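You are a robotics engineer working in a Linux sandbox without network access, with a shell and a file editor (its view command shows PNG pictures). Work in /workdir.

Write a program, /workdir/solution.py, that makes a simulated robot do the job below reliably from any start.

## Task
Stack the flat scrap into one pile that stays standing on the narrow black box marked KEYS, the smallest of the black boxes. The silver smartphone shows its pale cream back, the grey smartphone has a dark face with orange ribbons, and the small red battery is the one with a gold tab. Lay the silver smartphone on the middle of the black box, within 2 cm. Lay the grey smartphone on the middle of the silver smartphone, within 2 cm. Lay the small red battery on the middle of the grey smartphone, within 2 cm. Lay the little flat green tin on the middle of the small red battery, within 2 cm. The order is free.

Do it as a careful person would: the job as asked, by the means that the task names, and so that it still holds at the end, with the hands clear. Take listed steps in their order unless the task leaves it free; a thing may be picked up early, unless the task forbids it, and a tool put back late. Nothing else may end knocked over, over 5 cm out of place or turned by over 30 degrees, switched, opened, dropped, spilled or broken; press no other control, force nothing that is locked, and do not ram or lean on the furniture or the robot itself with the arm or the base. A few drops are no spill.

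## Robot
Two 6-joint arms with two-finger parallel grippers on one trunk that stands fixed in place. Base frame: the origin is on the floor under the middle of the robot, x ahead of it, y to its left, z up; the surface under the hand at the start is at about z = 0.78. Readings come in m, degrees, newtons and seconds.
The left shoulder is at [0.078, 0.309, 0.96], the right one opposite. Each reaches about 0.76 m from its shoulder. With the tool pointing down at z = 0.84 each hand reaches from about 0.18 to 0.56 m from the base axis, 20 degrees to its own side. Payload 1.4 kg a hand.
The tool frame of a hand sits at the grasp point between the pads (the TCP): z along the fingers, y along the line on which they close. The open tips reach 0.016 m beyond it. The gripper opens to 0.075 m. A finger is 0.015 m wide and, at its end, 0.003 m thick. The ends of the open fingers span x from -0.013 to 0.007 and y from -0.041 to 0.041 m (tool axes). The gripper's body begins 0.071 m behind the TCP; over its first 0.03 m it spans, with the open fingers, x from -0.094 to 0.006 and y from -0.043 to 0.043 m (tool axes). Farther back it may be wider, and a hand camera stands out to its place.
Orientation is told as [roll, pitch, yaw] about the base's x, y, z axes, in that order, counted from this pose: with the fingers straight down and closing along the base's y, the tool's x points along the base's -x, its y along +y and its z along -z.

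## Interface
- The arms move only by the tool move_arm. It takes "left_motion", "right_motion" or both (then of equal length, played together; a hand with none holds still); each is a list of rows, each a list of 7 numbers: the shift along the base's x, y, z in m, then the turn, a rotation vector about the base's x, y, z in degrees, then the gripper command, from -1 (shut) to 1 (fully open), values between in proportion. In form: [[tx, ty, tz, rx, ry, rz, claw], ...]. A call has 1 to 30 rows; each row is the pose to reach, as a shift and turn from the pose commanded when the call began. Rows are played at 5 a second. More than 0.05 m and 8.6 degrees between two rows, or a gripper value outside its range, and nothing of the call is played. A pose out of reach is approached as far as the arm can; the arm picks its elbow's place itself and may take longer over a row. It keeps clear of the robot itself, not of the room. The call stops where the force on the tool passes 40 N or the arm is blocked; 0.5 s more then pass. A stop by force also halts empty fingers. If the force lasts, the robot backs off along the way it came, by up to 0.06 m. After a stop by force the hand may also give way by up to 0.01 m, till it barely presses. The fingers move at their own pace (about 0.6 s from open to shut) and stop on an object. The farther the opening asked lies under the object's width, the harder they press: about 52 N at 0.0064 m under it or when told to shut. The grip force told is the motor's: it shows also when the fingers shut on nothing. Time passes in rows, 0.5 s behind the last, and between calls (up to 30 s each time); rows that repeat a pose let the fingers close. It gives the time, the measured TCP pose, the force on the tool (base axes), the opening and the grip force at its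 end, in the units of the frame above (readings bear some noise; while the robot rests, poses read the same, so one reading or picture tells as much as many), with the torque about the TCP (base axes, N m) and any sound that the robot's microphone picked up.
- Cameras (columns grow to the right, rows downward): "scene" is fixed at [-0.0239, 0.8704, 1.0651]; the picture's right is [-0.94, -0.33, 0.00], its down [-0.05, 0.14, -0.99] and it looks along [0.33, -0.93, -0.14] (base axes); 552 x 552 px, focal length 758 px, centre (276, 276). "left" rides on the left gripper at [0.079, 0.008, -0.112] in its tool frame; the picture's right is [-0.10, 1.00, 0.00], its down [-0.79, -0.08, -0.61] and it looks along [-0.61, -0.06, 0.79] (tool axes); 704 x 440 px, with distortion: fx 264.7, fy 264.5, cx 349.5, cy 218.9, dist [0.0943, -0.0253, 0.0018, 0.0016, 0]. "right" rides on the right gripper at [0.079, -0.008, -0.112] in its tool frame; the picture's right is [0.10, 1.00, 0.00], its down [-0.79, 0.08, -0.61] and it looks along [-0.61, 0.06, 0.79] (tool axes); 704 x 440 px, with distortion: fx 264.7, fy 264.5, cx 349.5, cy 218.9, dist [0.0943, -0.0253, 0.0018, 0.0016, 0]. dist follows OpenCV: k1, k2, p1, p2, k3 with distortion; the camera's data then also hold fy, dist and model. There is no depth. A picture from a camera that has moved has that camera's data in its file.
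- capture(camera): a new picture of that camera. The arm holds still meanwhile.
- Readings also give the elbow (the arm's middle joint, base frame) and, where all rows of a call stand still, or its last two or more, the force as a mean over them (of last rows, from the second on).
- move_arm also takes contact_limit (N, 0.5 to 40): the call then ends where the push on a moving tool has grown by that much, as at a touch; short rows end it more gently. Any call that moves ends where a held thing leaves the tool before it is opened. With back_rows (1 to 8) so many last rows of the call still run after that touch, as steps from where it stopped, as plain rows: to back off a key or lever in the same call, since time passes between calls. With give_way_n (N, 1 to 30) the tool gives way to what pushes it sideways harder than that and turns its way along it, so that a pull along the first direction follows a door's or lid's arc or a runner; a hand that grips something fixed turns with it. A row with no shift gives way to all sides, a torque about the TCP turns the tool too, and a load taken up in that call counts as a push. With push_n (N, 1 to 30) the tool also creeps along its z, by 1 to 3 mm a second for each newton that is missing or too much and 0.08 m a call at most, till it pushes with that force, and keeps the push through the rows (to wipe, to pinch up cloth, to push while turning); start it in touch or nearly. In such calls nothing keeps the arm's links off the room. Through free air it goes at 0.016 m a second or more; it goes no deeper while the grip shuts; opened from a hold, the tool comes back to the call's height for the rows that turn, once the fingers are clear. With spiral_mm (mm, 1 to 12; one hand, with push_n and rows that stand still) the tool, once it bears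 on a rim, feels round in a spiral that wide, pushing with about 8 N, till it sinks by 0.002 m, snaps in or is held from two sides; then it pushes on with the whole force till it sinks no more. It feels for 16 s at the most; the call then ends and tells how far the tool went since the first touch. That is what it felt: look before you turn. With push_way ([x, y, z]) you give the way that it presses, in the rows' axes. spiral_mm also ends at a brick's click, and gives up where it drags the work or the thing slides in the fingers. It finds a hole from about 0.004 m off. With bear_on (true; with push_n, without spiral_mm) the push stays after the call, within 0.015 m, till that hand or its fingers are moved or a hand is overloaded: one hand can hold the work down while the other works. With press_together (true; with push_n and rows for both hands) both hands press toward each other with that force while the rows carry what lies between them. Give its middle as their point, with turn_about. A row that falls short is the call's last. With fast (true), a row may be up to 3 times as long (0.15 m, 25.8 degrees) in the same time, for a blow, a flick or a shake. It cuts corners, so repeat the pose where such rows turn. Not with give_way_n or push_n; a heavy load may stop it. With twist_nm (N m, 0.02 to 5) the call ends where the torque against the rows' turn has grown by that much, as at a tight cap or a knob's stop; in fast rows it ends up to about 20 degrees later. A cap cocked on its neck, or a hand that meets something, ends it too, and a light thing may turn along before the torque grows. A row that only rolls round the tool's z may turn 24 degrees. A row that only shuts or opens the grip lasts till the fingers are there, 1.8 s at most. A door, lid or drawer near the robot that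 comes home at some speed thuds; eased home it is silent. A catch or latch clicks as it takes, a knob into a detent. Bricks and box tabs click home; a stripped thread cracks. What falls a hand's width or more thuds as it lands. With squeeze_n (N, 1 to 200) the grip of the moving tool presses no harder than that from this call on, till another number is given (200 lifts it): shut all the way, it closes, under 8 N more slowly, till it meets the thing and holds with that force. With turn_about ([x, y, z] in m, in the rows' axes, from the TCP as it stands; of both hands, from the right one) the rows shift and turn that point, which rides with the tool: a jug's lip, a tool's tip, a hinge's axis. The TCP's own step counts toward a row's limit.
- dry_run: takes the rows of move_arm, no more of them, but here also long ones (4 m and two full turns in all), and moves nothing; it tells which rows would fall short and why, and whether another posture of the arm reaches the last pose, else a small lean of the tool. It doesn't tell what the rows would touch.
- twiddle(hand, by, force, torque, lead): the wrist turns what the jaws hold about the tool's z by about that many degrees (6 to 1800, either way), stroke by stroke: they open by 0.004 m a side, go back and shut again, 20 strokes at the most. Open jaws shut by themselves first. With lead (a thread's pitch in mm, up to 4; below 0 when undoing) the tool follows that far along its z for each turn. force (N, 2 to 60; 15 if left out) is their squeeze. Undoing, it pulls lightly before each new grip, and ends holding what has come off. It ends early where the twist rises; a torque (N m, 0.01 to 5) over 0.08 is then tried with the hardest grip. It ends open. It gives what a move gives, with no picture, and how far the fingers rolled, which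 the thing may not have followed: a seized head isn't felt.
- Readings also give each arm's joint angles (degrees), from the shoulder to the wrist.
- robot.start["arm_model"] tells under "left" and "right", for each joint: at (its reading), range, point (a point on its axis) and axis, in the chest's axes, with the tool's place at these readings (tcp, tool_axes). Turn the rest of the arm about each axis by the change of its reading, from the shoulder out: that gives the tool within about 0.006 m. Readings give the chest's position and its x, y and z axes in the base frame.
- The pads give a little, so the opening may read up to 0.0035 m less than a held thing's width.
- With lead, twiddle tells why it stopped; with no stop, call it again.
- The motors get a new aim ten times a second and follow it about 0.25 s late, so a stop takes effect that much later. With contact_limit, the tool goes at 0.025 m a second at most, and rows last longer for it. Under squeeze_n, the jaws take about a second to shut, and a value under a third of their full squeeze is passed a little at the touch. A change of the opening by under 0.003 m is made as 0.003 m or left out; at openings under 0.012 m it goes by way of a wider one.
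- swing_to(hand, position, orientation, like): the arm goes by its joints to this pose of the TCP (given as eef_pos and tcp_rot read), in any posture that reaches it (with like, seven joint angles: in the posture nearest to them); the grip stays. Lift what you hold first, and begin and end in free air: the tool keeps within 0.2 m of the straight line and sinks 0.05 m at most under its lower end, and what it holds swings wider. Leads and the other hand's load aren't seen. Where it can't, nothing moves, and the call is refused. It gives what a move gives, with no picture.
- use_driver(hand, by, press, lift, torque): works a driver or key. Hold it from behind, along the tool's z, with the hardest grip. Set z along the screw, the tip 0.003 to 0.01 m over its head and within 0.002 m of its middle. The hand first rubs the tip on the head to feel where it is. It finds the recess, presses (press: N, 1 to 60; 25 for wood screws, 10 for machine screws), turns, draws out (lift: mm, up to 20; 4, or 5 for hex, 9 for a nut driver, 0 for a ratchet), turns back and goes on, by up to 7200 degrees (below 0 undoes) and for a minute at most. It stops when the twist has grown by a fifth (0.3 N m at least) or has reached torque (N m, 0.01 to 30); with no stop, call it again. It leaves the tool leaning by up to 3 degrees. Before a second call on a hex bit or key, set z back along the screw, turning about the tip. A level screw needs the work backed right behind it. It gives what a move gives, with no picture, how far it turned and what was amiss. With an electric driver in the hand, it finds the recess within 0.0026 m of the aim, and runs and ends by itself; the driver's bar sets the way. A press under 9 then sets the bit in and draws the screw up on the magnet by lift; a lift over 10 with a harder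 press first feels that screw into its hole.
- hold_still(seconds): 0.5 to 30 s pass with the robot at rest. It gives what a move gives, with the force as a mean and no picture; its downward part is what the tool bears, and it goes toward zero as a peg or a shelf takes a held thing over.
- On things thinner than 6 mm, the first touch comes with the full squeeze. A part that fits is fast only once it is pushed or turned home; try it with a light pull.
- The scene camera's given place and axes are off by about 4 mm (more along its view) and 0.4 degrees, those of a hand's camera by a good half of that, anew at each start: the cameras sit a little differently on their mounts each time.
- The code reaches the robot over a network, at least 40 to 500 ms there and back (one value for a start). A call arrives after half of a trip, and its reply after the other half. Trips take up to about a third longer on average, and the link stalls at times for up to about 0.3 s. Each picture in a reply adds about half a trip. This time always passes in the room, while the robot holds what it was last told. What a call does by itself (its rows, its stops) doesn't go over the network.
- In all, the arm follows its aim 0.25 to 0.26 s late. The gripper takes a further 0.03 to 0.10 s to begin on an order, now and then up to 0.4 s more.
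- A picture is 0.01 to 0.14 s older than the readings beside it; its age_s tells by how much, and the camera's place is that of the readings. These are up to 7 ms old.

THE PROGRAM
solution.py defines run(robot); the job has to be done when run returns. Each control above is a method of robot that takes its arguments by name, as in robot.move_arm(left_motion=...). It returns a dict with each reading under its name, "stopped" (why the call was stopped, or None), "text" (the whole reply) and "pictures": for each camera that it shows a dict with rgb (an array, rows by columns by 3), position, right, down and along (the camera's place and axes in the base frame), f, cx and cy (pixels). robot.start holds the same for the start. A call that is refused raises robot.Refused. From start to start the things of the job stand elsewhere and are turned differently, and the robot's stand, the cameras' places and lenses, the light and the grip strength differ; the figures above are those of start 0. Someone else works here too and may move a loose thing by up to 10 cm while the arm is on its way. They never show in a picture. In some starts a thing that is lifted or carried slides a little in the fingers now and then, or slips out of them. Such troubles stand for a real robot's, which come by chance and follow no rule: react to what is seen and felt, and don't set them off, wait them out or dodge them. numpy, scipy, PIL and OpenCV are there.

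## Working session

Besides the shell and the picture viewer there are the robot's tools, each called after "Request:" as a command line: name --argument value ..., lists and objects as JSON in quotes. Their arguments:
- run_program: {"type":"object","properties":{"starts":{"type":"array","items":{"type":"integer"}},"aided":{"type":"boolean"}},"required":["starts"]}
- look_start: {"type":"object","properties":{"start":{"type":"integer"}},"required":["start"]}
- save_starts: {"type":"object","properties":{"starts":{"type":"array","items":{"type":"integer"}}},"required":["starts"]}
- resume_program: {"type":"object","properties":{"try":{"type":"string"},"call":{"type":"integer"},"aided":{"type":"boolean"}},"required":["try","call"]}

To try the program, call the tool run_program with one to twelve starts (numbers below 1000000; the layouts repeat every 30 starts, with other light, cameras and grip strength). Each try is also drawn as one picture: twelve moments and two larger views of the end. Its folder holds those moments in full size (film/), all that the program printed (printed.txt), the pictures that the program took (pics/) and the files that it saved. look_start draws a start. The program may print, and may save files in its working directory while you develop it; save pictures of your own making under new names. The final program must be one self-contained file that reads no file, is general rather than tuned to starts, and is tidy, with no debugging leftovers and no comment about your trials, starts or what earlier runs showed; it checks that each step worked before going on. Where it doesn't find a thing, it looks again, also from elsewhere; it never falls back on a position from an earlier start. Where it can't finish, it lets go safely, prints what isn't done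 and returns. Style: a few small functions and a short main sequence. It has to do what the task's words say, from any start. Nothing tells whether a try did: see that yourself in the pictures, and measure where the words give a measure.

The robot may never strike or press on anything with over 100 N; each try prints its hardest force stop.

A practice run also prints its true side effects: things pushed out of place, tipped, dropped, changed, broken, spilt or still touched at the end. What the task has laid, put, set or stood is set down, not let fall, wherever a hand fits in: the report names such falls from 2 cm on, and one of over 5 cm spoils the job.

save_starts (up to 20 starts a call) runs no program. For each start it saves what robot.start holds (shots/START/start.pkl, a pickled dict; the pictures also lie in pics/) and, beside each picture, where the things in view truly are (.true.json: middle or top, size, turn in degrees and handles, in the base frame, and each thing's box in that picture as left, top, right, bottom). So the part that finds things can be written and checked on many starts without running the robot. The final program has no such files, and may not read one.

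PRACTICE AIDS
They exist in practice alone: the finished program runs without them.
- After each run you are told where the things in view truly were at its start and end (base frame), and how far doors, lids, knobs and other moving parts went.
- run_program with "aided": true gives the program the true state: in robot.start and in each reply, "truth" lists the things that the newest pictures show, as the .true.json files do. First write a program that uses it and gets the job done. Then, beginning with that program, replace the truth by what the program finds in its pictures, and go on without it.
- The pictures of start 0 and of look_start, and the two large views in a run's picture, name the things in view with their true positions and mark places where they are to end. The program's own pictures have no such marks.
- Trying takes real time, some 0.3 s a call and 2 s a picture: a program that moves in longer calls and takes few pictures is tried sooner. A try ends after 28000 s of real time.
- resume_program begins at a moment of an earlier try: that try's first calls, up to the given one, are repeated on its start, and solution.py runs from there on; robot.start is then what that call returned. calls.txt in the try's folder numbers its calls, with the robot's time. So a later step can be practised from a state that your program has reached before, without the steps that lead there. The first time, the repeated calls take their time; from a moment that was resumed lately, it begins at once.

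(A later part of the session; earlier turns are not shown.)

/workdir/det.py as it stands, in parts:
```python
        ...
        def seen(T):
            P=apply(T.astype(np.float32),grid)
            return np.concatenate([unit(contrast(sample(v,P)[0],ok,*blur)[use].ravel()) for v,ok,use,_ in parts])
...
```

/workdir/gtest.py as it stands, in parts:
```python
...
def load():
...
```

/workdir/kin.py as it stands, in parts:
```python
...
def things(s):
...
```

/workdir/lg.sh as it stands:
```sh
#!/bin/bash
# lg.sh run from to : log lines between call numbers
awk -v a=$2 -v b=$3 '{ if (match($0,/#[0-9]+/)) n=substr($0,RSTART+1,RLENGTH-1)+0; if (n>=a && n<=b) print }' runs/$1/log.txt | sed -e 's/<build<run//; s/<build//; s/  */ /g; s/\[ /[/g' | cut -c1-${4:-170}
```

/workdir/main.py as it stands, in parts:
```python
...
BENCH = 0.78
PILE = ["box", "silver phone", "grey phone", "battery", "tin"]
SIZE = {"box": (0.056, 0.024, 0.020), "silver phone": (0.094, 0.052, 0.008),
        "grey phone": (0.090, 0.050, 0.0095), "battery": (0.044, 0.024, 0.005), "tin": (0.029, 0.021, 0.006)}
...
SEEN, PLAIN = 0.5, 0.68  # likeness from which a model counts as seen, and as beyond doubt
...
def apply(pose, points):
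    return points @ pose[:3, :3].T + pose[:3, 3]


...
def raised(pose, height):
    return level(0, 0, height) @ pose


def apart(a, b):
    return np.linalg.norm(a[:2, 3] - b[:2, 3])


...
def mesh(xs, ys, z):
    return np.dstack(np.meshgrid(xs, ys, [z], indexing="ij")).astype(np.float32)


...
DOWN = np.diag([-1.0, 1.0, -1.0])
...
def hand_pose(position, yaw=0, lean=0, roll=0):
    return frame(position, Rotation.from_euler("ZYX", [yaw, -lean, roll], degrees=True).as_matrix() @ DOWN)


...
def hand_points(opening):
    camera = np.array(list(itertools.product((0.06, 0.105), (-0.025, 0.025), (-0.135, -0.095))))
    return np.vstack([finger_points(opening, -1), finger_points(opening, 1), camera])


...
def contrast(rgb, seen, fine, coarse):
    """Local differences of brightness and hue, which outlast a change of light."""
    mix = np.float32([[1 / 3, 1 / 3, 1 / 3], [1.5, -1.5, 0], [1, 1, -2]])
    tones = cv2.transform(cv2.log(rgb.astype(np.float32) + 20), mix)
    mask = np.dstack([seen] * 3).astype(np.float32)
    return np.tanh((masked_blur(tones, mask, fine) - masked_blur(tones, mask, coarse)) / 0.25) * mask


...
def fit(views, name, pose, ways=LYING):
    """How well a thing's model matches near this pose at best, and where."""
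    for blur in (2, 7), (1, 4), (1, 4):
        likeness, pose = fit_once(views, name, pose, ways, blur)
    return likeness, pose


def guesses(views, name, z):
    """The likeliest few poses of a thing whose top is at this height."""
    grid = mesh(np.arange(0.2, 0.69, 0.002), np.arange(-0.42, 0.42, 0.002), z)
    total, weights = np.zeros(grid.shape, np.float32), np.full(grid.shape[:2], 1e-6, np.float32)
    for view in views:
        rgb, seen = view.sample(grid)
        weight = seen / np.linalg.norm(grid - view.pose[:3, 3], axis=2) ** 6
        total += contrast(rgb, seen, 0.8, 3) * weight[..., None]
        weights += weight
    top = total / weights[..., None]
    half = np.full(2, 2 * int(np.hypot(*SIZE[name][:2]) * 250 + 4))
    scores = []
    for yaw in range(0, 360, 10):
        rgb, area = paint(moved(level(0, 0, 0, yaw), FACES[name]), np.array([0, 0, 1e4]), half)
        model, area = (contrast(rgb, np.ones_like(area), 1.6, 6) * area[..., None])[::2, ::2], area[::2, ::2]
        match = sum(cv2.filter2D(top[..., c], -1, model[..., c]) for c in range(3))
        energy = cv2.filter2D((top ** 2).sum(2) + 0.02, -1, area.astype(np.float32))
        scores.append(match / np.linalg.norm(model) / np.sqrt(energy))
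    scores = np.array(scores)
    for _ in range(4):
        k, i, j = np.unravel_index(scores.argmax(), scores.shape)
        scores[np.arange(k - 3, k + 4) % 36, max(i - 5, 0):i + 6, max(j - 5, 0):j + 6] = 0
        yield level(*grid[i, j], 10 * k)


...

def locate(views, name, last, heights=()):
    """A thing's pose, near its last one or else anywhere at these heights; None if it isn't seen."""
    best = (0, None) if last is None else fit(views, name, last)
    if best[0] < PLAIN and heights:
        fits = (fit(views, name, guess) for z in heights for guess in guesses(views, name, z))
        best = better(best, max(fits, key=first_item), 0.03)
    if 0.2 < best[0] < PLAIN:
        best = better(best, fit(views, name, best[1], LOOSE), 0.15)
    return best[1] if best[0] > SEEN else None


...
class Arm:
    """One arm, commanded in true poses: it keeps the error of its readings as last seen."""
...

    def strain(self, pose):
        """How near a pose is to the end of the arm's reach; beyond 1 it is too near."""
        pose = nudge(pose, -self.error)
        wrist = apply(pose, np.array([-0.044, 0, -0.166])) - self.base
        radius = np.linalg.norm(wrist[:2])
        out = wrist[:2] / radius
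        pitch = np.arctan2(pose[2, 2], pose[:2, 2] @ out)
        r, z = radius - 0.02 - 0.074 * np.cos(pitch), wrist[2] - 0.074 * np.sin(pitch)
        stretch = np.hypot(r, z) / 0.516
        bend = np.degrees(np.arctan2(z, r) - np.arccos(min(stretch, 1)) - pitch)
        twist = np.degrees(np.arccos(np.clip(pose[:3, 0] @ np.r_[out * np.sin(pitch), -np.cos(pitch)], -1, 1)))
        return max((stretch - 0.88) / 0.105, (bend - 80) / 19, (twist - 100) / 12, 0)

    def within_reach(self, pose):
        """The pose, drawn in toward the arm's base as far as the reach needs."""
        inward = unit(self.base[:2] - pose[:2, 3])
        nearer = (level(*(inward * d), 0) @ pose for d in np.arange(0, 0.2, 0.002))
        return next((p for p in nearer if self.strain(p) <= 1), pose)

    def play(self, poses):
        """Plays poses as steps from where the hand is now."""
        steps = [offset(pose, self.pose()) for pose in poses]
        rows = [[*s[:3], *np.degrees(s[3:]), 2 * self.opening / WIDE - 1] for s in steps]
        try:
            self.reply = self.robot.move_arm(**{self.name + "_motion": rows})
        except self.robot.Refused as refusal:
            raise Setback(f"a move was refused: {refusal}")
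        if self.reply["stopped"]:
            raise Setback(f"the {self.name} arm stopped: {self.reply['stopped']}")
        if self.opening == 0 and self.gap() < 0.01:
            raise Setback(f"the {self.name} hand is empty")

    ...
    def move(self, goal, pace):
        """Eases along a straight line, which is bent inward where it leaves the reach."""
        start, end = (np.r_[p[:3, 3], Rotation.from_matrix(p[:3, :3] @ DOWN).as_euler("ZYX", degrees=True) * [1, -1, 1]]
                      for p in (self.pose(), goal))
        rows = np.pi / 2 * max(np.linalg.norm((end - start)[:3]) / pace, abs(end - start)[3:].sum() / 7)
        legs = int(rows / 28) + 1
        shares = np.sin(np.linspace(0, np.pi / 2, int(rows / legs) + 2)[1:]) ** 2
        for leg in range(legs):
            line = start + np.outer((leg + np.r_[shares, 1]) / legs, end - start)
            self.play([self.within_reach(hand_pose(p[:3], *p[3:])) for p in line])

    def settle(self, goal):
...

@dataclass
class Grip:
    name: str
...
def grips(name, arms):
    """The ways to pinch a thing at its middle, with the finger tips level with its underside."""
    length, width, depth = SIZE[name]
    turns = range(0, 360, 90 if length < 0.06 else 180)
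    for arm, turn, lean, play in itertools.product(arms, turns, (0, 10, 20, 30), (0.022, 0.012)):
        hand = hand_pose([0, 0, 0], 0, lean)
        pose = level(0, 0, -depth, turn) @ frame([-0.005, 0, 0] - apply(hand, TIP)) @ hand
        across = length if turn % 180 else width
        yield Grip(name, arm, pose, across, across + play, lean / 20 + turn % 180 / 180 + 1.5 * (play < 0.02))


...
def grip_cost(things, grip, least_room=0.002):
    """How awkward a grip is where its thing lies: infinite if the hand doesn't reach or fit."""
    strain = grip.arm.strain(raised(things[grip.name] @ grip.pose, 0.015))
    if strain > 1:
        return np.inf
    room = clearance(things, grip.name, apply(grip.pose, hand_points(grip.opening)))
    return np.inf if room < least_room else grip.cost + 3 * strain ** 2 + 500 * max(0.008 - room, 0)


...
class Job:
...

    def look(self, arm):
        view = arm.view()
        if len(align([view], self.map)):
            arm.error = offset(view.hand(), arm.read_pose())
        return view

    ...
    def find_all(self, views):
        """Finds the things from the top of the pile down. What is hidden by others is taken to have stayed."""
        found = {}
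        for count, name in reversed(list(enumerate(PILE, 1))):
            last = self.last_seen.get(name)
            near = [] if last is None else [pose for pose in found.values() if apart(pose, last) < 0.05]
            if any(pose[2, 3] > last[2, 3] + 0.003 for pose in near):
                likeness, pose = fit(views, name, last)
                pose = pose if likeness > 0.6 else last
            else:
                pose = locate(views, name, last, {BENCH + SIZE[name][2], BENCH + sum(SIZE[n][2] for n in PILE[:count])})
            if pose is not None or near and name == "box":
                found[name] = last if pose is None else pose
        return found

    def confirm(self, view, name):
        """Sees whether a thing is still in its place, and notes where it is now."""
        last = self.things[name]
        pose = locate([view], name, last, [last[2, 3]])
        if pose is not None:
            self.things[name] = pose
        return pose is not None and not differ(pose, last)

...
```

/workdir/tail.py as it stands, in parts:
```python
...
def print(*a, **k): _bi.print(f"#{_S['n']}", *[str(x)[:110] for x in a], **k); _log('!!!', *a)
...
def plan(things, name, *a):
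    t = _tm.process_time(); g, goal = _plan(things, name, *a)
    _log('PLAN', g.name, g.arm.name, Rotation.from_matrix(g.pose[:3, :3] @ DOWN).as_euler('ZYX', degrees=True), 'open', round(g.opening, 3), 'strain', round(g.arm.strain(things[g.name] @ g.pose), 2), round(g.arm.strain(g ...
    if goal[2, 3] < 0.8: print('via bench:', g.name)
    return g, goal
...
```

```bash
cd /workdir && ./lg.sh 011_start36 120 140 210 | head -30; cat kin.py; cat runs/011_start35/printed.txt | tail -20
```

```text
LOOK #120 specks 305 change[-0.5 0.5 -0.5 -0.1 0. 0. ] err[0.7 2.7 -2. -1.6 -0.6 2.5] tipz 0.6
 FIT pick grey phone s=0.73 own[-0.8 -2.3 0. 0. 0. 2.2] at[314.8 -114.5 789.5 -89.5 0. 0. ]
CORRECT right [0.1 -0. -0. ] -> [0.9 -5.6 137.2]
 #121 t194.1 r lift<pick n2 ask[0. 0. 4.] got[-2.5 -1.4 0.9] rot[-0.4 0.5 -0. ] z1.5 F[1.1, 0.2, 0.1] o0.049 g51.9
 #122 t195.2 r lift<pick n2 ask[2.5 1.4 4. ] got[0.6 0.9 3.2] rot[-0.4 0.5 0.1] z4.7 F[2.1, 0.9, -2.7] o0.049 g51.5
 #123 t196.4 r lift<pick n2 ask[1.9 0.5 4. ] got[2.2 0.9 4.6] rot[0.1 -0.2 0.1] z9.3 F[0.9, 0.1, -3.1] o0.049 g52.5
 #124 t198.4 r move<travel<carry n6 ask[0. 0. 38.7] got[-0.4 -0.4 37.3] rot[-0.1 0.1 -0.1] z46.6 F[-0.5, 0.0, -4.4] o0.049 g51.9
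 #125 t202.5 r move<travel<carry n17 ask[133.1 -3.1 1.4] got[133.5 1.1 7.6] rot[-1.2 -2.8 0.8] z54.1 F[-3.9, -2.0, -1.2] o0.049 g51.9
LOOK #127 specks 914 change[-2.1 -3.5 -0.1 -1.3 1.7 0.2] err[-1.3 -0.9 -2.1 -2.8 1.1 2.8] tipz 54.1
 FIT locate<watch_hold<aim grey phone s=0.68 own[-0.2 0.1 -0. 0. -0. -0.1] at[451.8 -120.8 843. -157.1 0.1 2.7]
 FIT locate<watch_hold<aim grey phone s=0.74 own[2.3 0.2 2.2 -0.4 0. -0.1] at[449.7 -121.8 845.2 -157.2 0.1 2.3]
 FIT locate<confirm<aim silver phone s=0.92 own[0.4 0. 0. 0. 0. 0.1] at[405.9 -74.3 808. -158. 0. 0. ]
 #128 t206.6 r move<travel<carry n5 ask[-45.7 46.3 -6.1] got[-44.5 42.8 -11.9] rot[-0.7 1. -0.7] z42.2 F[5.1, 2.0, -0.8] o0.049 g52.0
 #130 t209.0 r move<settle<place n2 ask[-1.2 3.5 6.4] got[-0.7 4.6 5.6] rot[-0.1 0.2 -0.2] z47.8 F[4.3, 2.1, -1.3] o0.049 g52.1
LOOK #131 specks 1199 change[2. -2.2 -1. -0.4 -0.4 -0.3] err[0.7 -3.1 -3.2 -3.2 0.8 2.5] tipz 46.7
 FIT locate<watch_hold<place grey phone s=0.67 own[-0. 0. 0. 0. -0. -0.1] at[408.5 -75.5 835.6 -158.6 -0. 0.5]
 FIT locate<watch_hold<place grey phone s=0.72 own[1.8 0.2 1.8 -0.4 0.2 -0.1] at[406.9 -76.4 837.5 -158.7 0.2 0.2]
 #132 t211.1 r move<settle<place n2 ask[-2.5 1.1 -5.1] got[-2.4 0.2 -5.1] rot[-0.1 -0.2 -0.2] z41.6 F[3.2, 2.2, -1.7] o0.049 g51.5
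LOOK #133 specks 1099 change[0.2 -0.2 0.1 0. -0.1 -0.1] err[0.9 -3.3 -3. -3.2 0.7 2.4] tipz 41.8
 FIT locate<watch_hold<place grey phone s=0.67 own[0. -0. 0. -0. -0. -0.1] at[406.3 -75.4 830.7 -158.4 0.3 0.2]
 FIT locate<watch_hold<place grey phone s=0.72 own[1.5 0.2 1.6 -0.3 0.4 -0. ] at[405. -76.2 832.3 -158.4 0.6 -0.1]
 #134 t213.3 r lower<place n2 ask[-0.3 1.1 -5.3] got[0.3 1. -0.8] rot[0.4 -0.3 -0.1] z40.9 F[-1.2, -0.5, -1.7] o0.049 g51.8
 #135 t214.5 r lower<place n2 ask[0. 0. -5.] got[1.9 1.7 0.1] rot[0.4 -0.5 -0. ] z41.0 F[-0.7, -0.3, 0.2] o0.049 g51.6
 #136 t215.7 r lower<place n2 ask[0. 0. -5.] got[0. 0.2 -3.8] rot[-0. 0.1 -0. ] z37.2 F[-0.2, -0.9, 0.0] o0.049 g52.1
 #137 t216.8 r lower<place n2 ask[-2.5 -1.8 -3.5] got[-2.2 -1.5 -3.7] rot[0.3 -0.3 0. ] z33.5 F[1.0, 1.4, 0.7] o0.049 g51.6
 #138 t218.0 r lower<place n2 ask[-0.3 -0.3 -2. ] got[-2.5 -0.7 -4.5] rot[-0.2 0.4 0.1] z29.1 F[-1.7, -1.2, 0.1] o0.049 g52.2
 #139 t219.1 r lower<place n2 ask[0. 0. -2.] got[0.1 0.1 -0.9] rot[0. 0. 0.] z28.2 F[-2.3, -2.1, 0.5] o0.049 g52.0
 #140 t220.3 r lower<place n2 ask[0. 0. -2.] got[1.1 0.4 -0.2] rot[0.1 -0.2 0. ] z28.0 F[-1.5, -2.4, 1.1] o0.049 g52.4
import numpy as np, pickle, json
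from scipy.spatial.transform import Rotation as Rot
from scipy.optimize import least_squares
DOWN=np.diag([-1.,1,-1])
class Kin:
    def __init__(s,start,h):
        m=start['arm_model'][h]; s.idx=[i for i in range(7) if np.any(m['axis'][i])]
        s.at=np.array(m['at'])[s.idx]; s.rng=np.array(m['range'])[s.idx]
        s.pt=np.array(m['point'])[s.idx]+start['chest position']; s.ax=np.array(m['axis'])[s.idx]
        s.ax/=np.linalg.norm(s.ax,axis=1)[:,None]
        s.p=np.array(m['tcp'])+start['chest position']; s.R=Rot.from_matrix(np.array(m['tool_axes']).T).as_matrix()
    def fk(s,q):
        Rs=Rot.from_rotvec(s.ax*np.radians(q-s.at)[:,None]).as_matrix()
        p,R=s.p,s.R
        for i in range(5,-1,-1):
            p=s.pt[i]+Rs[i]@(p-s.pt[i]); R=Rs[i]@R
        return p,R
    def ik(s,p,R,q0=None):
        def f(q):
            a,b=s.fk(q); return np.r_[(a-p)*1000,Rot.from_matrix(b@R.T).as_rotvec(degrees=True)*3]
        q0=s.at if q0 is None else q0
        r=least_squares(f,np.clip(q0,s.rng[:,0]+1,s.rng[:,1]-1),bounds=(s.rng[:,0],s.rng[:,1]),max_nfev=40)
        return r.x,np.linalg.norm(r.fun)
def ori(yaw,lean=0):
    return Rot.from_euler('ZY',[yaw,-lean],degrees=True).as_matrix()@DOWN
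def things(s):
    th={}
    for c in ['right','left','scene']:
        for t in json.load(open(f'shots/{s}/pics/000_{c}.true.json'))['things']:
            n=t['name']
            if n=='old smartphone': n='silver' if t['size'][0]>0.092 else 'grey'
            n={'spares box':'box','small scrap battery':'battery','solder wick tin':'tin'}.get(n,n)
            th[n]=t
    return th
if __name__=='__main__':
    st=pickle.load(open('shots/0/start.pkl','rb'))
    K={h:Kin(st,h) for h in['left','right']}
    print(K['right'].fk(np.array([30.1, 28.1, 76.4, 75.1, 89.8, 29.8])))
    k=K['right']
    for lean in [0,10,20,30]:
      for yaw in [0,45,90,-90]:
        out=[]
        for z in [0.796,0.86]:
            ok=[r for r in np.arange(0.1,0.75,0.01) if k.ik(np.array([0.06+r,-0.3,z]),ori(yaw,lean),np.array([0,50,60,60,90,-yaw]))[1]<1]
            out.append((round(min(ok),2),round(max(ok),2)) if ok else None)
        print(lean,yaw,out)
    for r in [0.2,0.3,0.4,0.45,0.5,0.52]:
        print(r,k.ik(np.array([0.06+r,-0.3,0.796]),ori(0))[0].round(1))
#22 Setback: the box isn't seen.
#44 Setback: the box isn't seen.
#66 Setback: the box isn't seen.
#397 The pile stands.
```

```bash
cd /workdir && ./lg.sh 011_start35 125 160 210 | cut -c1-190
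```

```text
 #125 t274.3 l move<settle<place n3 ask[2.3 -1.8 9.9] got[1.3 -1. 6.1] rot[0.5 0.3 0. ] z38.1 F[6.8, -6.2, -2.1] o0.051 g52.5
 #126 t275.6 l move<settle<place n2 ask[1. -0.8 3.8] got[0.2 -0.2 2.3] rot[0.1 0.1 0.3] z40.4 F[0.5, 1.1, -2.4] o0.051 g52.1
 #127 t277.0 l move<settle<place n2 ask[0.8 -0.6 1.5] got[1.6 -1.7 4.8] rot[-0.3 -0.3 0.2] z45.2 F[6.7, -5.3, -1.4] o0.051 g51.6
 #128 t278.2 l move<settle<place n2 ask[-0.8 1.1 -3.3] got[-0.7 1.5 -2.2] rot[0. -0.2 -0. ] z43.0 F[1.1, -0.4, -1.8] o0.051 g52.2
LOOK #129 specks 1171 change[-1.5 0.3 -1.9 0.2 0.1 -0. ] err[3.3 5.9 -2.7 -1.2 0.4 1.9] tipz 41.1
 FIT locate<watch_hold<place silver phone s=0.74 own[-0. 0.2 0. 0. -0. -0.2] at[496.1 -102.5 827.2 -35.8 0. 0.2]
 #130 t280.5 l move<settle<place n2 ask[1.3 -0.9 -6.3] got[1.7 -1.3 2.2] rot[-0.1 -0.5 -0.2] z43.3 F[-0.3, -0.8, -1.1] o0.051 g51.9
 #131 t282.0 l move<settle<place n3 ask[-0.4 0.4 -8.5] got[0.8 -1.3 -3.2] rot[-0.6 -0.6 0.3] z40.1 F[-0.6, 0.3, 0.7] o0.051 g52.4
 #132 t283.2 l move<settle<place n2 ask[-1.2 1.7 -5.3] got[-1.3 0.8 -6. ] rot[-0. -0. 0.2] z34.1 F[-5.8, 5.1, -1.6] o0.051 g51.3
LOOK #133 specks 1137 change[0.2 -0.1 1.1 -0.1 -0.1 -0.1] err[3.5 5.9 -1.6 -1.3 0.3 1.8] tipz 35.2
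 FIT locate<watch_hold<place silver phone s=0.73 own[0.1 -0. -0. -0. 0. -0.1] at[497.5 -104.4 821.4 -35.5 -0.2 -0. ]
 #134 t285.6 l lower<place n2 ask[-0.1 1.1 -5.3] got[1.4 -1. -0.2] rot[-0.5 -0.5 0.1] z35.0 F[0.7, -0.1, 0.8] o0.051 g52.1
 #135 t286.8 l lower<place n2 ask[0. 0. -5.3] got[-1.6 2.4 -9. ] rot[0.5 0.6 -0.3] z26.0 F[-1.3, 1.0, 0.2] o0.051 g51.9
 #136 t288.1 l lower<place n2 ask[0.1 -0.3 -2. ] got[0.1 -0.5 -0.5] rot[0. 0. -0.2] z25.5 F[-2.4, 1.7, 0.6] o0.051 g52.2
 #137 t289.5 l lower<place n2 ask[0. 0. -2.] got[1.3 -0.9 -0.1] rot[-0.2 -0.3 0. ] z25.4 F[-1.8, 0.5, 0.6] o0.051 g51.8
 #138 t290.8 l lower<place n2 ask[0. 0. -2.] got[-0.2 0.1 -0.8] rot[0. 0. 0.] z24.6 F[-1.2, -0.5, 1.1] o0.051 g52.1
 #139 t292.1 l lower<place n2 ask[0. 0. -2.] got[0.1 0.4 -1.8] rot[0. 0. 0.] z22.8 F[-0.5, -0.3, 1.4] o0.051 g51.6
 #140 t293.4 l lower<place n2 ask[0. 0. -2.] got[-0.1 -0.1 -0.9] rot[0. 0. 0.] z21.9 F[-2.8, 2.5, 1.5] o0.051 g51.4
 #141 t294.7 l lower<place n2 ask[0. 0. -2.] got[0.1 -0.2 0. ] rot[0. 0. 0.] z21.9 F[-1.1, 1.8, 2.9] o0.051 g51.9
 #142 t296.0 l lower<place n2 ask[0. 0. -2.] got[0.3 -0.2 -0.2] rot[-0.2 -0.1 0.1] z21.7 F[0.3, 0.1, 3.0] o0.051 g51.7
 #143 t297.4 l lower<place n2 ask[0. 0. 4.] got[0.2 -0.4 0.1] rot[0. 0. 0.] z21.8 F[-3.8, 3.4, 1.8] o0.051 g51.8
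 #144 t298.7 l lift<let_go<place n2 ask[0. 0. 1.2] got[-0.2 -0.2 0.3] rot[-0.1 -0.1 -0.1] z22.1 F[-1.3, 2.6, 0.4] o0.051 g51.4
 #145 t300.0 l lift<let_go<place n2 ask[0.2 0.2 1.2] got[0.3 0.2 0. ] rot[-0.1 -0.1 0. ] z22.1 F[-2.9, 2.2, 0.5] o0.051 g51.6
 #146 t301.3 l lift<let_go<place n2 ask[-0.1 0. 1.2] got[0.1 -0.2 0.3] rot[-0.1 -0.1 -0.1] z22.4 F[1.2, -0.8, 0.4] o0.051 g51.7
 #147 t302.6 l lift<let_go<place n2 ask[-0.2 0.2 1.2] got[0.1 0.1 -0.1] rot[-0.1 -0.1 0. ] z22.3 F[-0.2, 0.8, -0.8] o0.051 g52.1
 #148 t303.9 l lift<let_go<place n2 ask[-0.3 0.1 1.2] got[-0.2 -0.1 0.1] rot[-0.1 -0.1 -0.1] z22.4 F[2.5, -3.1, 1.2] o0.051 g52.1
 #149 t305.2 l lift<let_go<place n2 ask[-0.1 0.2 1.2] got[-1. 1.8 0.3] rot[0.5 0.7 0.3] z22.7 F[-2.3, 1.3, -0.8] o0.051 g51.8
 #150 t307.6 l set_opening<let_go<place n6 ask[0. 0. 0.] got[0. -0.5 -1.2] rot[-0.1 -0.2 0. ] z21.5 F[3.2, -3.5, 0.6] o0.0651 g0.0
 #151 t308.9 l lift<let_go<place n2 ask[0. 0. 4.] got[-0.1 0.1 0.7] rot[0.1 0.1 -0.1] z22.2 F[-1.5, 1.1, -1.4] o0.0651 g0.1
 #152 t310.2 l lift<let_go<place n2 ask[0.1 -0.1 4. ] got[0.5 -0.3 2.7] rot[0. 0. 0.] z24.9 F[-1.9, 2.9, -1.5] o0.0651 g0.0
 #153 t311.6 l lift<let_go<place n2 ask[-0.4 0.2 4. ] got[-0.8 0. 2.1] rot[0.1 0.1 -0.1] z27.0 F[-2.2, 1.4, -0.7] o0.0651 g0.1
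 #154 t312.9 l lift<let_go<place n2 ask[0.4 0.2 4. ] got[0.8 0. 4.2] rot[0.1 0.1 -0.1] z31.2 F[1.2, -1.1, -1.9] o0.0651 g0.1
 #155 t314.8 l move<travel<let_go n5 ask[-1.5 1.4 30. ] got[-1.6 2.1 24.5] rot[0.3 0.4 0.2] z55.7 F[-0.1, -1.3, -1.6] o0.0651 g0.1
 #156 t316.1 l move<travel<let_go n2 ask[0.1 -0.7 5.5] got[0.4 -2. 9.7] rot[-0.3 -0.3 0.2] z65.4 F[0.8, -1.3, -0.8] o0.0651 g0.0
LOOK #158 specks 1255 change[0.2 -0.9 -0.7 -0. 0. -0.1] err[3.6 4.9 -2.3 -1.3 0.4 1.8] tipz 64.9
 FIT locate<confirm<place silver phone s=0.87 own[0.4 -0.8 0. 0. 0. 0.4] at[497.3 -104.2 808. -35.2 0. 0. ]
PLAN grey phone right [180. 0. 0.] open 0.072 strain 0 0.19 to [497.3 -104.2 817.5 -50.2 0. 0. ] cpu 0.1
 #159 t320.6 l move<travel<park n5 ask[-8.8 8.1 35.1] got[-8.4 7.6 33.2] rot[0.1 0.2 -0.1] z98.1 F[3.7, -3.2, -0.6] o0.0651 g0.1
 #160 t324.6 l move<travel<park n16 ask[-102. 256.2 42.3] got[-99.3 254.7 50.1] rot[-0.6 -0.6 -0.3] z148.2 F[3.6, -2.8, 0.2] o0.0651 g0.0
```

```bash
cd /workdir && export OMP_NUM_THREADS=1 OPENBLAS_NUM_THREADS=1 && cp main.py main_v4.py && cat > /tmp/k.py <<'E'
import sys; sys.path.insert(0,'/workdir')
import pickle,numpy as np,kin,main as M
st=pickle.load(open('shots/0/start.pkl','rb'))
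k=kin.Kin(st,'right'); print(k.rng)
class R: start=st
arm=M.Arm(R,'right',-1)
for lean in [0,30,40,45,50]:
  for yaw in [0,30,60,90]:
    out=[]
    for z in [0.78,0.86]:
        ok=[];ok2=[]
        for r in np.arange(0.14,0.75,0.01):
            h=M.hand_pose([0,0,0],yaw,lean); h[:3,3]=np.array([0.06+r,-0.3,z])-M.apply(h,M.TIP)
            if k.ik(h[:3,3],h[:3,:3],np.array([0,50,60,60,90,-yaw]))[1]<1: ok.append(r)
            if arm.strain(h)<=1: ok2.append(r)
        out.append([(round(float(min(o)),2),round(float(max(o)),2)) if o else None for o in (ok,ok2)])
    print(lean,yaw,out)
# how far may the other worker move things
rng=np.random.default_rng(0); far=[]
for s in range(30):
    th=kin.things(s)
    for n in ['box','silver','grey','battery','tin']:
        c=np.array(th[n]['centre'][:2]); a=rng.uniform(0,6.28,200); d=rng.uniform(0.05,0.1,200)
        p=c+np.c_[np.cos(a),np.sin(a)]*d[:,None]
        r=np.minimum(*[np.linalg.norm(p-[0.06,y],axis=1) for y in(-.3,.3)])
        far.append((n,r))
for n in ['box','silver','grey','battery','tin']:
    r=np.concatenate([r for m,r in far if m==n]); print(n,[round((r>t).mean(),3) for t in(0.55,0.58,0.6,0.62,0.64,0.66)],r.max().round(3))
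E
python /tmp/k.py
```

```text
[[-148.  173.]
 [ -88.  118.]
 [   2.  175.]
 [ -88.   88.]
 [   2.  178.]
 [-118.  118.]]
0 0 [[(0.14, 0.48), (0.14, 0.47)], [(0.14, 0.46), (0.14, 0.45)]]
0 30 [[(0.14, 0.48), (0.14, 0.47)], [(0.14, 0.46), (0.14, 0.45)]]
0 60 [[(0.14, 0.5), (0.14, 0.49)], [(0.14, 0.48), (0.14, 0.47)]]
0 90 [[(0.14, 0.52), (0.14, 0.52)], [(0.14, 0.5), (0.14, 0.5)]]
30 0 [[(0.16, 0.61), (0.14, 0.6)], [(0.14, 0.6), (0.14, 0.59)]]
30 30 [[(0.14, 0.6), (0.14, 0.59)], [(0.14, 0.58), (0.14, 0.57)]]
30 60 [[(0.14, 0.57), (0.14, 0.56)], [(0.14, 0.55), (0.14, 0.54)]]
30 90 [[(0.14, 0.52), (0.14, 0.51)], [(0.14, 0.5), (0.14, 0.49)]]
40 0 [[(0.22, 0.66), (0.14, 0.65)], [(0.14, 0.64), (0.14, 0.63)]]
40 30 [[(0.18, 0.64), (0.14, 0.63)], [(0.14, 0.62), (0.14, 0.61)]]
40 60 [[(0.14, 0.59), (0.14, 0.58)], [(0.14, 0.57), (0.14, 0.56)]]
40 90 [[(0.19, 0.51), (0.26, 0.5)], [(0.19, 0.48), (0.26, 0.47)]]
45 0 [[(0.24, 0.68), (0.14, 0.67)], [(0.14, 0.66), (0.14, 0.65)]]
45 30 [[(0.2, 0.66), (0.14, 0.65)], [(0.14, 0.64), (0.14, 0.63)]]
45 60 [[(0.14, 0.6), (0.14, 0.59)], [(0.14, 0.58), (0.14, 0.57)]]
45 90 [[(0.25, 0.51), (0.33, 0.5)], [(0.25, 0.48), (0.33, 0.46)]]
50 0 [[(0.27, 0.7), (0.16, 0.69)], [(0.16, 0.69), (0.14, 0.68)]]
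50 30 [[(0.22, 0.67), (0.14, 0.66)], [(0.14, 0.66), (0.14, 0.65)]]
50 60 [[(0.14, 0.61), (0.15, 0.6)], [(0.14, 0.59), (0.15, 0.58)]]
50 90 [[(0.31, 0.5), (0.42, 0.49)], [(0.31, 0.46), (0.42, 0.44)]]
box [np.float64(0.006), np.float64(0.0), np.float64(0.0), np.float64(0.0), np.float64(0.0), np.float64(0.0)] 0.582
silver [np.float64(0.035), np.float64(0.01), np.float64(0.002), np.float64(0.0), np.float64(0.0), np.float64(0.0)] 0.622
grey [np.float64(0.0), np.float64(0.0), np.float64(0.0), np.float64(0.0), np.float64(0.0), np.float64(0.0)] 0.499
battery [np.float64(0.092), np.float64(0.045), np.float64(0.022), np.float64(0.008), np.float64(0.001), np.float64(0.0)] 0.653
tin [np.float64(0.098), np.float64(0.05), np.float64(0.029), np.float64(0.013), np.float64(0.004), np.float64(0.0)] 0.656
```

```bash
cd /workdir && export OMP_NUM_THREADS=1 OPENBLAS_NUM_THREADS=1 && python - <<'E'
s=open('main.py').read()
def rep(a,b,n=1):
    global s
    assert s.count(a)==n,(a,s.count(a)); s=s.replace(a,b)
rep('from scipy.optimize import least_squares\n','from scipy.interpolate import interp1d\nfrom scipy.optimize import least_squares\n')
rep('itertools.product((0.06, 0.105), (-0.025, 0.025), (-0.135, -0.095))','itertools.product((0.065, 0.093), (-0.022, 0.022), (-0.126, -0.098))')
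# coarse search
rep('''def guesses(views, name, z):
    """The likeliest few poses of a thing whose top is at this height."""
    grid = mesh(np.arange(0.2, 0.69, 0.002), np.arange(-0.42, 0.42, 0.002), z)
''','''def guesses(views, name, grid):
    """The likeliest few poses of a thing whose top lies on a level grid of points, 2 mm apart."""
    def summed(image, kernel):
        return cv2.filter2D(image, -1, kernel, borderType=cv2.BORDER_CONSTANT)

''')
rep('axis=2) ** 6\n        total += contrast(rgb, seen, 0.8, 3)','axis=2) ** 3\n        total += contrast(rgb, seen, 0.8, 4)')
rep('np.ones_like(area), 1.6, 6)','np.ones_like(area), 1.6, 8)')
rep('''        match = sum(cv2.filter2D(top[..., c], -1, model[..., c]) for c in range(3))
        energy = cv2.filter2D((top ** 2).sum(2) + 0.02, -1, area.astype(np.float32))
        scores.append(match / np.linalg.norm(model) / np.sqrt(energy))
    scores = np.array(scores)
    for _ in range(4):
''','''        match = sum(summed(top[..., c], model[..., c]) for c in range(3))
        energy = summed((top ** 2).sum(2), area.astype(np.float32)) + 0.015 * area.sum()
        scores.append(match / np.linalg.norm(model) / np.sqrt(energy))
    scores = np.array(scores)
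    for _ in range(8):
''')
rep('''def locate(views, name, last, heights=()):
    """A thing's pose, near its last one or else anywhere at these heights; None if it isn't seen."""''',
'''def locate(views, name, last, grids=()):
    """A thing's pose, near its last one or else anywhere on these grids; None if it isn't seen."""''')
rep('''    if best[0] < PLAIN and heights:
        fits = (fit(views, name, guess) for z in heights for guess in guesses(views, name, z))''',
'''    if best[0] < PLAIN and grids:
        fits = (fit(views, name, guess) for grid in grids for guess in guesses(views, name, grid))''')
rep('''                pose = locate(views, name, last, {BENCH + SIZE[name][2], BENCH + sum(SIZE[n][2] for n in PILE[:count])})
''','''                heights = {SIZE[name][2], sum(SIZE[n][2] for n in PILE[:count])}
                pose = locate(views, name, last, [self.grid(BENCH + height) for height in heights])
''')
rep('locate([view], name, last, [last[2, 3]])','locate([view], name, last, [self.grid(last[2, 3])])')
rep('''    def look(self, arm):''','''    def grid(self, z):
        return mesh(self.front + np.arange(0, 0.42, 0.002), np.arange(-0.42, 0.42, 0.002), z)

    def look(self, arm):''')
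# reach
rep('''    def strain(self, pose):
        """How near a pose is to the end of the arm's reach; beyond 1 it is too near."""''','''    def strains(self, pose):
        """How near a pose is to the limits of reach (two ways) and of the wrist's turns; beyond 1 it is too near."""''')
rep('''        return max((stretch - 0.88) / 0.105, (bend - 80) / 19, (twist - 100) / 12, 0)
''','''        return (stretch - 0.88) / 0.105, (bend - 80) / 19, (-45 - bend) / 20, (twist - 94) / 15
''')
rep('if self.strain(p) <= 1), pose)','if max(self.strains(p)[:2]) <= 1), pose)')
rep('''    strain = grip.arm.strain(raised(things[grip.name] @ grip.pose, 0.015))
''','''    strain = max(0, *grip.arm.strains(raised(things[grip.name] @ grip.pose, 0.015)))
''')
rep('''        start, end = (np.r_[p[:3, 3], Rotation.from_matrix(p[:3, :3] @ DOWN).as_euler("ZYX", degrees=True) * [1, -1, 1]]
                      for p in (self.pose(), goal))
        rows = np.pi / 2 * max(np.linalg.norm((end - start)[:3]) / pace, abs(end - start)[3:].sum() / 7)
        legs = int(rows / 28) + 1
        shares = np.sin(np.linspace(0, np.pi / 2, int(rows / legs) + 2)[1:]) ** 2
        for leg in range(legs):
            line = start + np.outer((leg + np.r_[shares, 1]) / legs, end - start)
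            self.play([self.within_reach(hand_pose(p[:3], *p[3:])) for p in line])
''','''        line = np.linspace(self.coordinates(self.pose()), self.coordinates(goal), 20)
        line[1:, :3] = [self.within_reach(hand_pose(p[:3], *p[3:]))[:3, 3] for p in line[1:]]
        steps = np.diff(line, axis=0)
        along = np.cumsum(np.maximum(np.linalg.norm(steps[:, :3], axis=1) / pace, abs(steps[:, 3:]).sum(1) / 7) + 1e-6)
        path, rows = interp1d(np.r_[0, along / along[-1]], line, axis=0), np.pi / 2 * along[-1]
        legs = int(rows / 28) + 1
        shares = np.sin(np.linspace(0, np.pi / 2, int(rows / legs) + 2)[1:]) ** 2
        for leg in range(legs):
            self.play([hand_pose(p[:3], *p[3:]) for p in path((leg + np.r_[shares, 1]) / legs)])
''')
rep('''    def play(self, poses):''','''    def coordinates(self, pose):
        """Position, yaw, lean and roll, with the yaw counted the way round that the wrist can go."""
        yaw, pitch, roll = Rotation.from_matrix(pose[:3, :3] @ DOWN).as_euler("ZYX", degrees=True)
        x, y, _ = pose[:3, 3] - self.base
        back = np.degrees(np.arctan2(y, x)) - 180
        return np.r_[pose[:3, 3], back + (yaw - back) % 360, -pitch, roll]

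    def play(self, poses):''')
rep('(0, 10, 20, 30), (0.022, 0.012)):','LEANS, (0.022, 0.012)):')
rep('lean / 20 + turn % 180 / 180','LEANS[lean] + turn % 180 / 180')
rep('''@dataclass
class Grip:''','''LEANS = {0: 0, 10: 0.5, 20: 1, 30: 1.5, 38: 5, 45: 7}  # degrees, and what each costs


@dataclass
class Grip:''')
open('main.py','w').write(s)
t=open('tail.py').read()
t=t.replace("round(g.arm.strain(things[g.name] @ g.pose), 2), round(g.arm.strain(goal @ g.pose), 2)","np.round(g.arm.strains(things[g.name] @ g.pose), 1), np.round(g.arm.strains(goal @ g.pose), 1)")
open('tail.py','w').write(t)
E
sed -i 's/arm.strain(h)<=1/max(arm.strains(h))<=1/' /tmp/k.py && python /tmp/k.py | sed -n 7,26p; python plantest.py 0 30
```

```text
0 0 [[(0.14, 0.48), (0.14, 0.47)], [(0.14, 0.46), (0.14, 0.45)]]
0 30 [[(0.14, 0.48), (0.14, 0.47)], [(0.14, 0.46), (0.14, 0.45)]]
0 60 [[(0.14, 0.5), (0.14, 0.49)], [(0.14, 0.48), (0.14, 0.47)]]
0 90 [[(0.14, 0.52), (0.14, 0.52)], [(0.14, 0.5), (0.14, 0.5)]]
30 0 [[(0.16, 0.61), (0.14, 0.6)], [(0.14, 0.6), (0.14, 0.59)]]
30 30 [[(0.14, 0.6), (0.14, 0.59)], [(0.14, 0.58), (0.14, 0.57)]]
30 60 [[(0.14, 0.57), (0.14, 0.56)], [(0.14, 0.55), (0.14, 0.54)]]
30 90 [[(0.14, 0.52), (0.16, 0.51)], [(0.14, 0.5), (0.16, 0.49)]]
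40 0 [[(0.22, 0.66), (0.14, 0.65)], [(0.14, 0.64), (0.14, 0.63)]]
40 30 [[(0.18, 0.64), (0.14, 0.63)], [(0.14, 0.62), (0.14, 0.61)]]
40 60 [[(0.14, 0.59), (0.14, 0.58)], [(0.14, 0.57), (0.14, 0.56)]]
40 90 [[(0.19, 0.51), (0.3, 0.5)], [(0.19, 0.48), (0.3, 0.47)]]
45 0 [[(0.24, 0.68), (0.14, 0.67)], [(0.14, 0.66), (0.14, 0.65)]]
45 30 [[(0.2, 0.66), (0.14, 0.65)], [(0.14, 0.64), (0.14, 0.63)]]
45 60 [[(0.14, 0.6), (0.14, 0.59)], [(0.14, 0.58), (0.14, 0.57)]]
45 90 [[(0.25, 0.51), (0.39, 0.5)], [(0.25, 0.48), (0.39, 0.46)]]
50 0 [[(0.27, 0.7), (0.16, 0.69)], [(0.16, 0.69), (0.14, 0.68)]]
50 30 [[(0.22, 0.67), (0.14, 0.66)], [(0.14, 0.66), (0.14, 0.65)]]
50 60 [[(0.14, 0.61), (0.16, 0.6)], [(0.14, 0.59), (0.16, 0.58)]]
50 90 [[(0.31, 0.5), (0.49, 0.49)], [(0.31, 0.46), None]]
0: sil l 0,0 c0.0 t180 | gre r 180,0 c0.0 t180 | bat r 90,10 c1.0 t60 | tin r -90,10 c1.1 t180 1s
1: sil l 0,20 c1.0 t180 | gre r 180,0 c0.0 t-45 | bat l 90,30 c2.0 t-120 | tin r -90,0 c1.5 t180 0s
2: sil l 0,20 c1.0 t0 | gre r 180,0 c0.0 t180 | bat l 90,20 c2.2 t60 | tin r 90,0 c1.1 t180 1s
3: sil r 180,0 c0.2 t-30 | gre r 0,0 c2.3 t180 | bat r 90,10 c1.0 t-120 | tin r 90,0 c0.5 t0 1s
4: sil l 0,0 c0.0 t180 | gre r 180,0 c0.0 t0 | bat r 90,10 c1.9 t60 | tin r -90,0 c0.9 t180 1s
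5: sil l 0,30 c1.5 t0 | gre r 180,0 c0.0 t-15 | bat r 90,20 c2.0 t60 | tin r 180,0 c0.0 t90 1s
6: sil l 0,0 c0.0 t-165 | gre r 180,30 c2.3 t0 | bat l 90,20 c1.5 t60 | tin r -90,0 c0.9 t180 1s
7: sil l 0,0 c0.0 t-15 | gre r 180,0 c0.0 t180 | bat r 90,20 c2.2 t60 | tin r 90,30 c3.6 t0 1s
8: sil l 0,20 c1.6 t0 | gre r 180,0 c0.0 t0 | bat l 90,20 c2.4 t60 | tin r -90,0 c0.8 t180 1s
9: sil l 0,0 c0.0 t180 | gre r 180,10 c0.5 t0 | bat l 90,10 c1.0 t60 | tin r 90,10 c1.0 t0 1s
10: sil l 0,20 c1.7 t180 | gre r 180,0 c0.0 t0 | bat l 90,0 c0.5 t60 | tin r 90,0 c0.5 t0 1s
11: sil l 0,0 c0.0 t0 | gre r 180,10 c0.5 t0 | bat l 90,20 c1.5 t-120 | tin r 90,10 c1.8 t180 1s
12: sil r 180,30 c1.6 t0 | gre r 0,0 c0.1 t180 | bat r 90,30 c2.0 t-120 | tin r -90,10 c1.5 t180 1s
13: sil l 180,0 c2.9 t0 | gre r 180,0 c0.0 t0 | bat l 90,0 c2.8 t60 | tin l 0,30 c2.3 t105 1s
14: sil l 0,0 c0.0 t0 | gre r 180,0 c0.0 t0 | bat l 90,20 c1.5 t-120 | tin r 90,0 c0.5 t180 1s
15: sil l 0,0 c0.0 t0 | gre r 180,0 c0.0 t180 | bat l 90,0 c0.5 t60 | tin r -90,0 c0.5 t180 1s
16: sil l 0,0 c0.0 t0 | gre r 180,10 c0.5 t180 | bat l 90,10 c1.1 t60 | tin l 0,30 c1.5 t105 1s
17: sil l 0,10 c0.5 t0 | gre r 180,0 c0.0 t180 | bat l 90,10 c1.0 t60 | tin r 0,20 c1.4 t105 1s
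18: sil l 0,20 c1.1 t180 | gre r 180,0 c0.0 t180 | bat l 90,20 c1.7 t60 | tin r 90,10 c1.1 t0 1s
19: sil l 0,0 narrow c3.7 t0 | gre r 180,0 c0.0 t180 | bat l 90,0 c0.5 t60 | tin r -90,0 c0.5 t180 1s
20: sil r 180,10 c1.3 t0 | gre r 180,0 c0.0 t0 | bat r 90,0 c2.8 t60 | tin r -90,0 c0.5 t180 1s
21: sil l 0,0 c0.0 t0 | gre r 180,0 c0.0 t180 | bat r 90,0 c0.5 t60 | tin r 90,0 c0.5 t0 1s
22: sil l 0,0 c0.0 t180 | gre r 180,0 c0.0 t0 | bat l 90,0 narrow c3.3 t-120 | tin r 90,10 c1.1 t180 1s
23: sil l 180,0 c0.0 t0 | gre r 180,10 c0.5 t180 | bat l 90,10 c1.2 t60 | tin l -90,0 c0.5 t0 1s
24: sil l 0,0 c0.0 t0 | gre r 180,0 c0.0 t0 | bat l 90,0 c0.6 t60 | tin r 90,0 c0.5 t0 1s
25: sil l 0,10 c0.5 t180 | gre r 180,10 c0.5 t0 | bat l 90,20 c1.5 t-120 | tin r 90,30 c2.2 t180 1s
26: sil l 0,0 c0.0 t0 | gre r 180,30 narrow c6.0 t0 | bat l 90,0 c0.9 t-120 | tin r 90,0 c1.3 t180 1s
27: gre r 180,0 c2.6 SPOT[0.35 0.02] | sil l 0,20 c1.0 t180 | gre r 180,0 c0.0 t0 | bat r 90,10 c2.5 t60 | tin r 90,0 c0.5 t0 1s
28: sil l 0,0 c0.1 t0 | gre r 180,10 c0.5 t0 | bat l 90,0 c0.5 t-90 | tin r -90,10 c1.0 t-15 1s
29: sil l 0,10 c0.5 t180 | gre r 180,0 c0.0 t180 | bat l 90,10 c1.0 t60 | tin r -90,0 c1.0 t0 1s
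```

```bash
cd /workdir && export OMP_NUM_THREADS=1 OPENBLAS_NUM_THREADS=1 && cat > /tmp/k2.py <<'E'
import sys; sys.path.insert(0,'/workdir')
import pickle,numpy as np,kin,main as M
st=pickle.load(open('shots/0/start.pkl','rb'))
k=kin.Kin(st,'right')
class R: start=st
arm=M.Arm(R,'right',-1)
for lean,yaw,z in [(45,0,0.78),(45,0,0.82),(45,60,0.82),(45,90,0.82),(38,90,0.82)]:
  for r in [0.18,0.22,0.26,0.3,0.4]:
    h=M.hand_pose([0,0,0],yaw,lean); h[:3,3]=np.array([0.06+r,-0.3,z])-M.apply(h,M.TIP)
    q,e=k.ik(h[:3,3],h[:3,:3],np.array([0,50,60,60,90,-yaw])); print(lean,yaw,z,r,q.round(),round(e,1),np.round(arm.strains(h),2))
E
python /tmp/k2.py
```

```text
45 0 0.78 0.18 [  0. -35. 175.   2.  90.   0.] 27.9 [-7.64 -2.77 -3.62 -6.27]
45 0 0.78 0.22 [  0. -17. 175. -20.  90.   0.] 10.7 [-7.16 -4.4  -2.07 -6.27]
45 0 0.78 0.26 [  0.  -4. 171. -32.  90.   0.] 0.0 [-6.5  -4.86 -1.64 -6.27]
45 0 0.78 0.3 [  0.   5. 162. -32.  90.   0.] 0.0 [-5.8  -4.94 -1.56 -6.27]
45 0 0.78 0.4 [  0.  21. 139. -25.  90.   0.] 0.0 [-3.99 -4.66 -1.82 -6.27]
45 0 0.82 0.18 [  0. -60. 175.  21.  90.   0.] 4.3 [-6.93 -1.96 -4.39 -6.27]
45 0 0.82 0.22 [  0. -37. 173.  -1.  90.   0.] 0.0 [-6.63 -3.16 -3.25 -6.27]
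45 0 0.82 0.26 [  0. -20. 166. -11.  90.   0.] 0.0 [-6.12 -3.8  -2.64 -6.27]
45 0 0.82 0.3 [  0.  -8. 159. -16.  90.   0.] 0.0 [-5.51 -4.09 -2.36 -6.27]
45 0 0.82 0.4 [  0.  13. 137. -14.  90.   0.] 0.0 [-3.82 -4.12 -2.34 -6.27]
45 60 0.82 0.18 [-31. -13. 156.  38.  45. -91.] 0.0 [-5.26 -1.27 -5.04 -0.18]
45 60 0.82 0.22 [-25.  -6. 150.  31.  45. -83.] 0.0 [-4.84 -1.71 -4.63 -0.76]
45 60 0.82 0.26 [-21.   1. 144.  26.  46. -77.] 0.0 [-4.33 -1.98 -4.37 -1.15]
45 60 0.82 0.3 [-18.   8. 136.  24.  46. -73.] 0.0 [-3.77 -2.12 -4.23 -1.42]
45 60 0.82 0.4 [-13.  25. 113.  25.  48. -66.] 0.0 [-2.19 -2.07 -4.28 -1.84]
45 90 0.82 0.18 [ -24.    3.  142.   55.   52. -118.] 12.4 [-4.09 -0.28 -5.98  2.14]
45 90 0.82 0.22 [ -22.   11.  133.   55.   50. -118.] 4.6 [-3.53 -0.38 -5.89  1.78]
45 90 0.82 0.26 [ -20.   18.  124.   57.   48. -117.] 0.0 [-2.93 -0.41 -5.86  1.52]
45 90 0.82 0.3 [ -17.   24.  115.   58.   48. -114.] 0.0 [-2.31 -0.37 -5.9   1.31]
45 90 0.82 0.4 [ -13.   42.   86.   66.   46. -108.] 0.0 [-0.66  0.01 -6.26  0.94]
38 90 0.82 0.18 [ -22.   -1.  143.   54.   55. -117.] 0.0 [-4.3  -0.52 -5.76  1.52]
38 90 0.82 0.22 [ -18.    7.  135.   52.   54. -113.] 0.0 [-3.72 -0.63 -5.65  1.23]
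38 90 0.82 0.26 [ -15.   13.  127.   52.   54. -109.] 0.0 [-3.11 -0.66 -5.62  1.02]
38 90 0.82 0.3 [ -13.   20.  117.   53.   53. -107.] 0.0 [-2.47 -0.61 -5.67  0.86]
38 90 0.82 0.4 [ -10.   38.   88.   61.   53. -103.] 0.0 [-0.79 -0.21 -6.05  0.59]
```

```bash
cd /workdir && export OMP_NUM_THREADS=1 OPENBLAS_NUM_THREADS=1 && python - <<'E'
s=open('main.py').read()
s=s.replace('(-45 - bend) / 20, (twist - 94) / 15','(0.3 - stretch) / 0.1, (twist - 94) / 15')
s=s.replace('"""How near a pose is to the limits of reach (two ways) and of the wrist\'s turns; beyond 1 it is too near."""','"""How near the arm is to full stretch, the wrist\'s bend, full fold and the wrist\'s twist; 1 is the limit."""')
open('main.py','w').write(s)
E
cat main.py tail.py > solution.py; grep -n "!!!" runs/011_start32/log.txt | head -5; ./lg.sh 011_start32 170 215 | grep -v "move<" | head -40
```

```text
201:!!! Setback: the battery has moved.
228:!!! Setback: no way to move the battery.
248:!!! Setback: no way to move the battery.
268:!!! Setback: no way to move the battery.
288:!!! Setback: no way to move the battery.
LOOK #172 specks 1166 change[-7. -1.8 3.3 -1. 1.1 0.3] err[-3. 5.7 -3.7 2.2 1.8 -0.3] tipz 84.5
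 FIT locate<confirm<pick battery s=0.88 own[-0. -0.1 0. 0. 0. 1.1] at[565.5 130.9 785. -89.4 0. 0. ]
LOOK #175 specks 880 change[-0.1 0.5 -0. 0. 0.1 -0. ] err[-3.1 6.1 -3.8 2.2 1.9 -0.3] tipz 34.1
 FIT locate<confirm<pick battery s=0.03 own[-1.9 -0.2 0. 0. 0. 2.9] at[565.3 132.8 785. -86.6 0. 0. ]
 FIT locate<confirm<pick battery s=0.27 own[17.6 -1.1 -11.9 -12.9 -2.9 -3.8] at[635.9 36. 773.1 -26.6 -3.3 -12.8]
!!! Setback: the battery has moved.
SURVEY 22834 front 0.339
 FIT locate<find_all<survey tin s=0.83 own[0. 0.1 0. 0. 0. 0.4] at[514.3 -190.8 786. 159. 0. 0. ]
 FIT locate<find_all<survey battery s=0.05 own[-2.4 -2. 0. 0. 0. 4.4] at[563.4 133.2 785. -85. 0. 0. ]
 guess battery s=0.75 at[627.6 54. 785. -92.6 0. 0. ]
 guess battery s=0.62 at[628.1 53.9 785. 87.8 0. 0. ]
 guess battery s=0.60 at[591.4 27.9 822.5 -91.8 0. 0. ]
 guess battery s=0.56 at[591.9 28.3 822.5 88.4 0. 0. ]
 FIT locate<find_all<survey grey phone s=0.72 own[0.8 0.3 0. 0. 0. -0.2] at[424.9 -51.8 817.5 -41.2 0. 0. ]
 FIT find_all<survey<run silver phone s=0.11 own[-1.9 -0.7 0. 0. 0. -0.2] at[421.9 -51.1 808. -41.1 0. 0. ]
 FIT find_all<survey<run box s=0.07 own[-2.1 -2.4 0. 0. 0. -1.1] at[422.1 -51.9 800. -42.5 0. 0. ]
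FOUND box [425.2 -51.5 800. -41.5 0. 0. ]
FOUND silver phone [423.7 -51.7 808. -40.9 0. 0. ]
FOUND grey phone [424.9 -51.8 817.5 -41.2 0. 0. ]
FOUND battery [627.6 54. 785. -92.6 0. 0. ]
FOUND tin [514.3 -190.8 786. 159. 0. 0. ]
!!! Setback: no way to move the battery.
```

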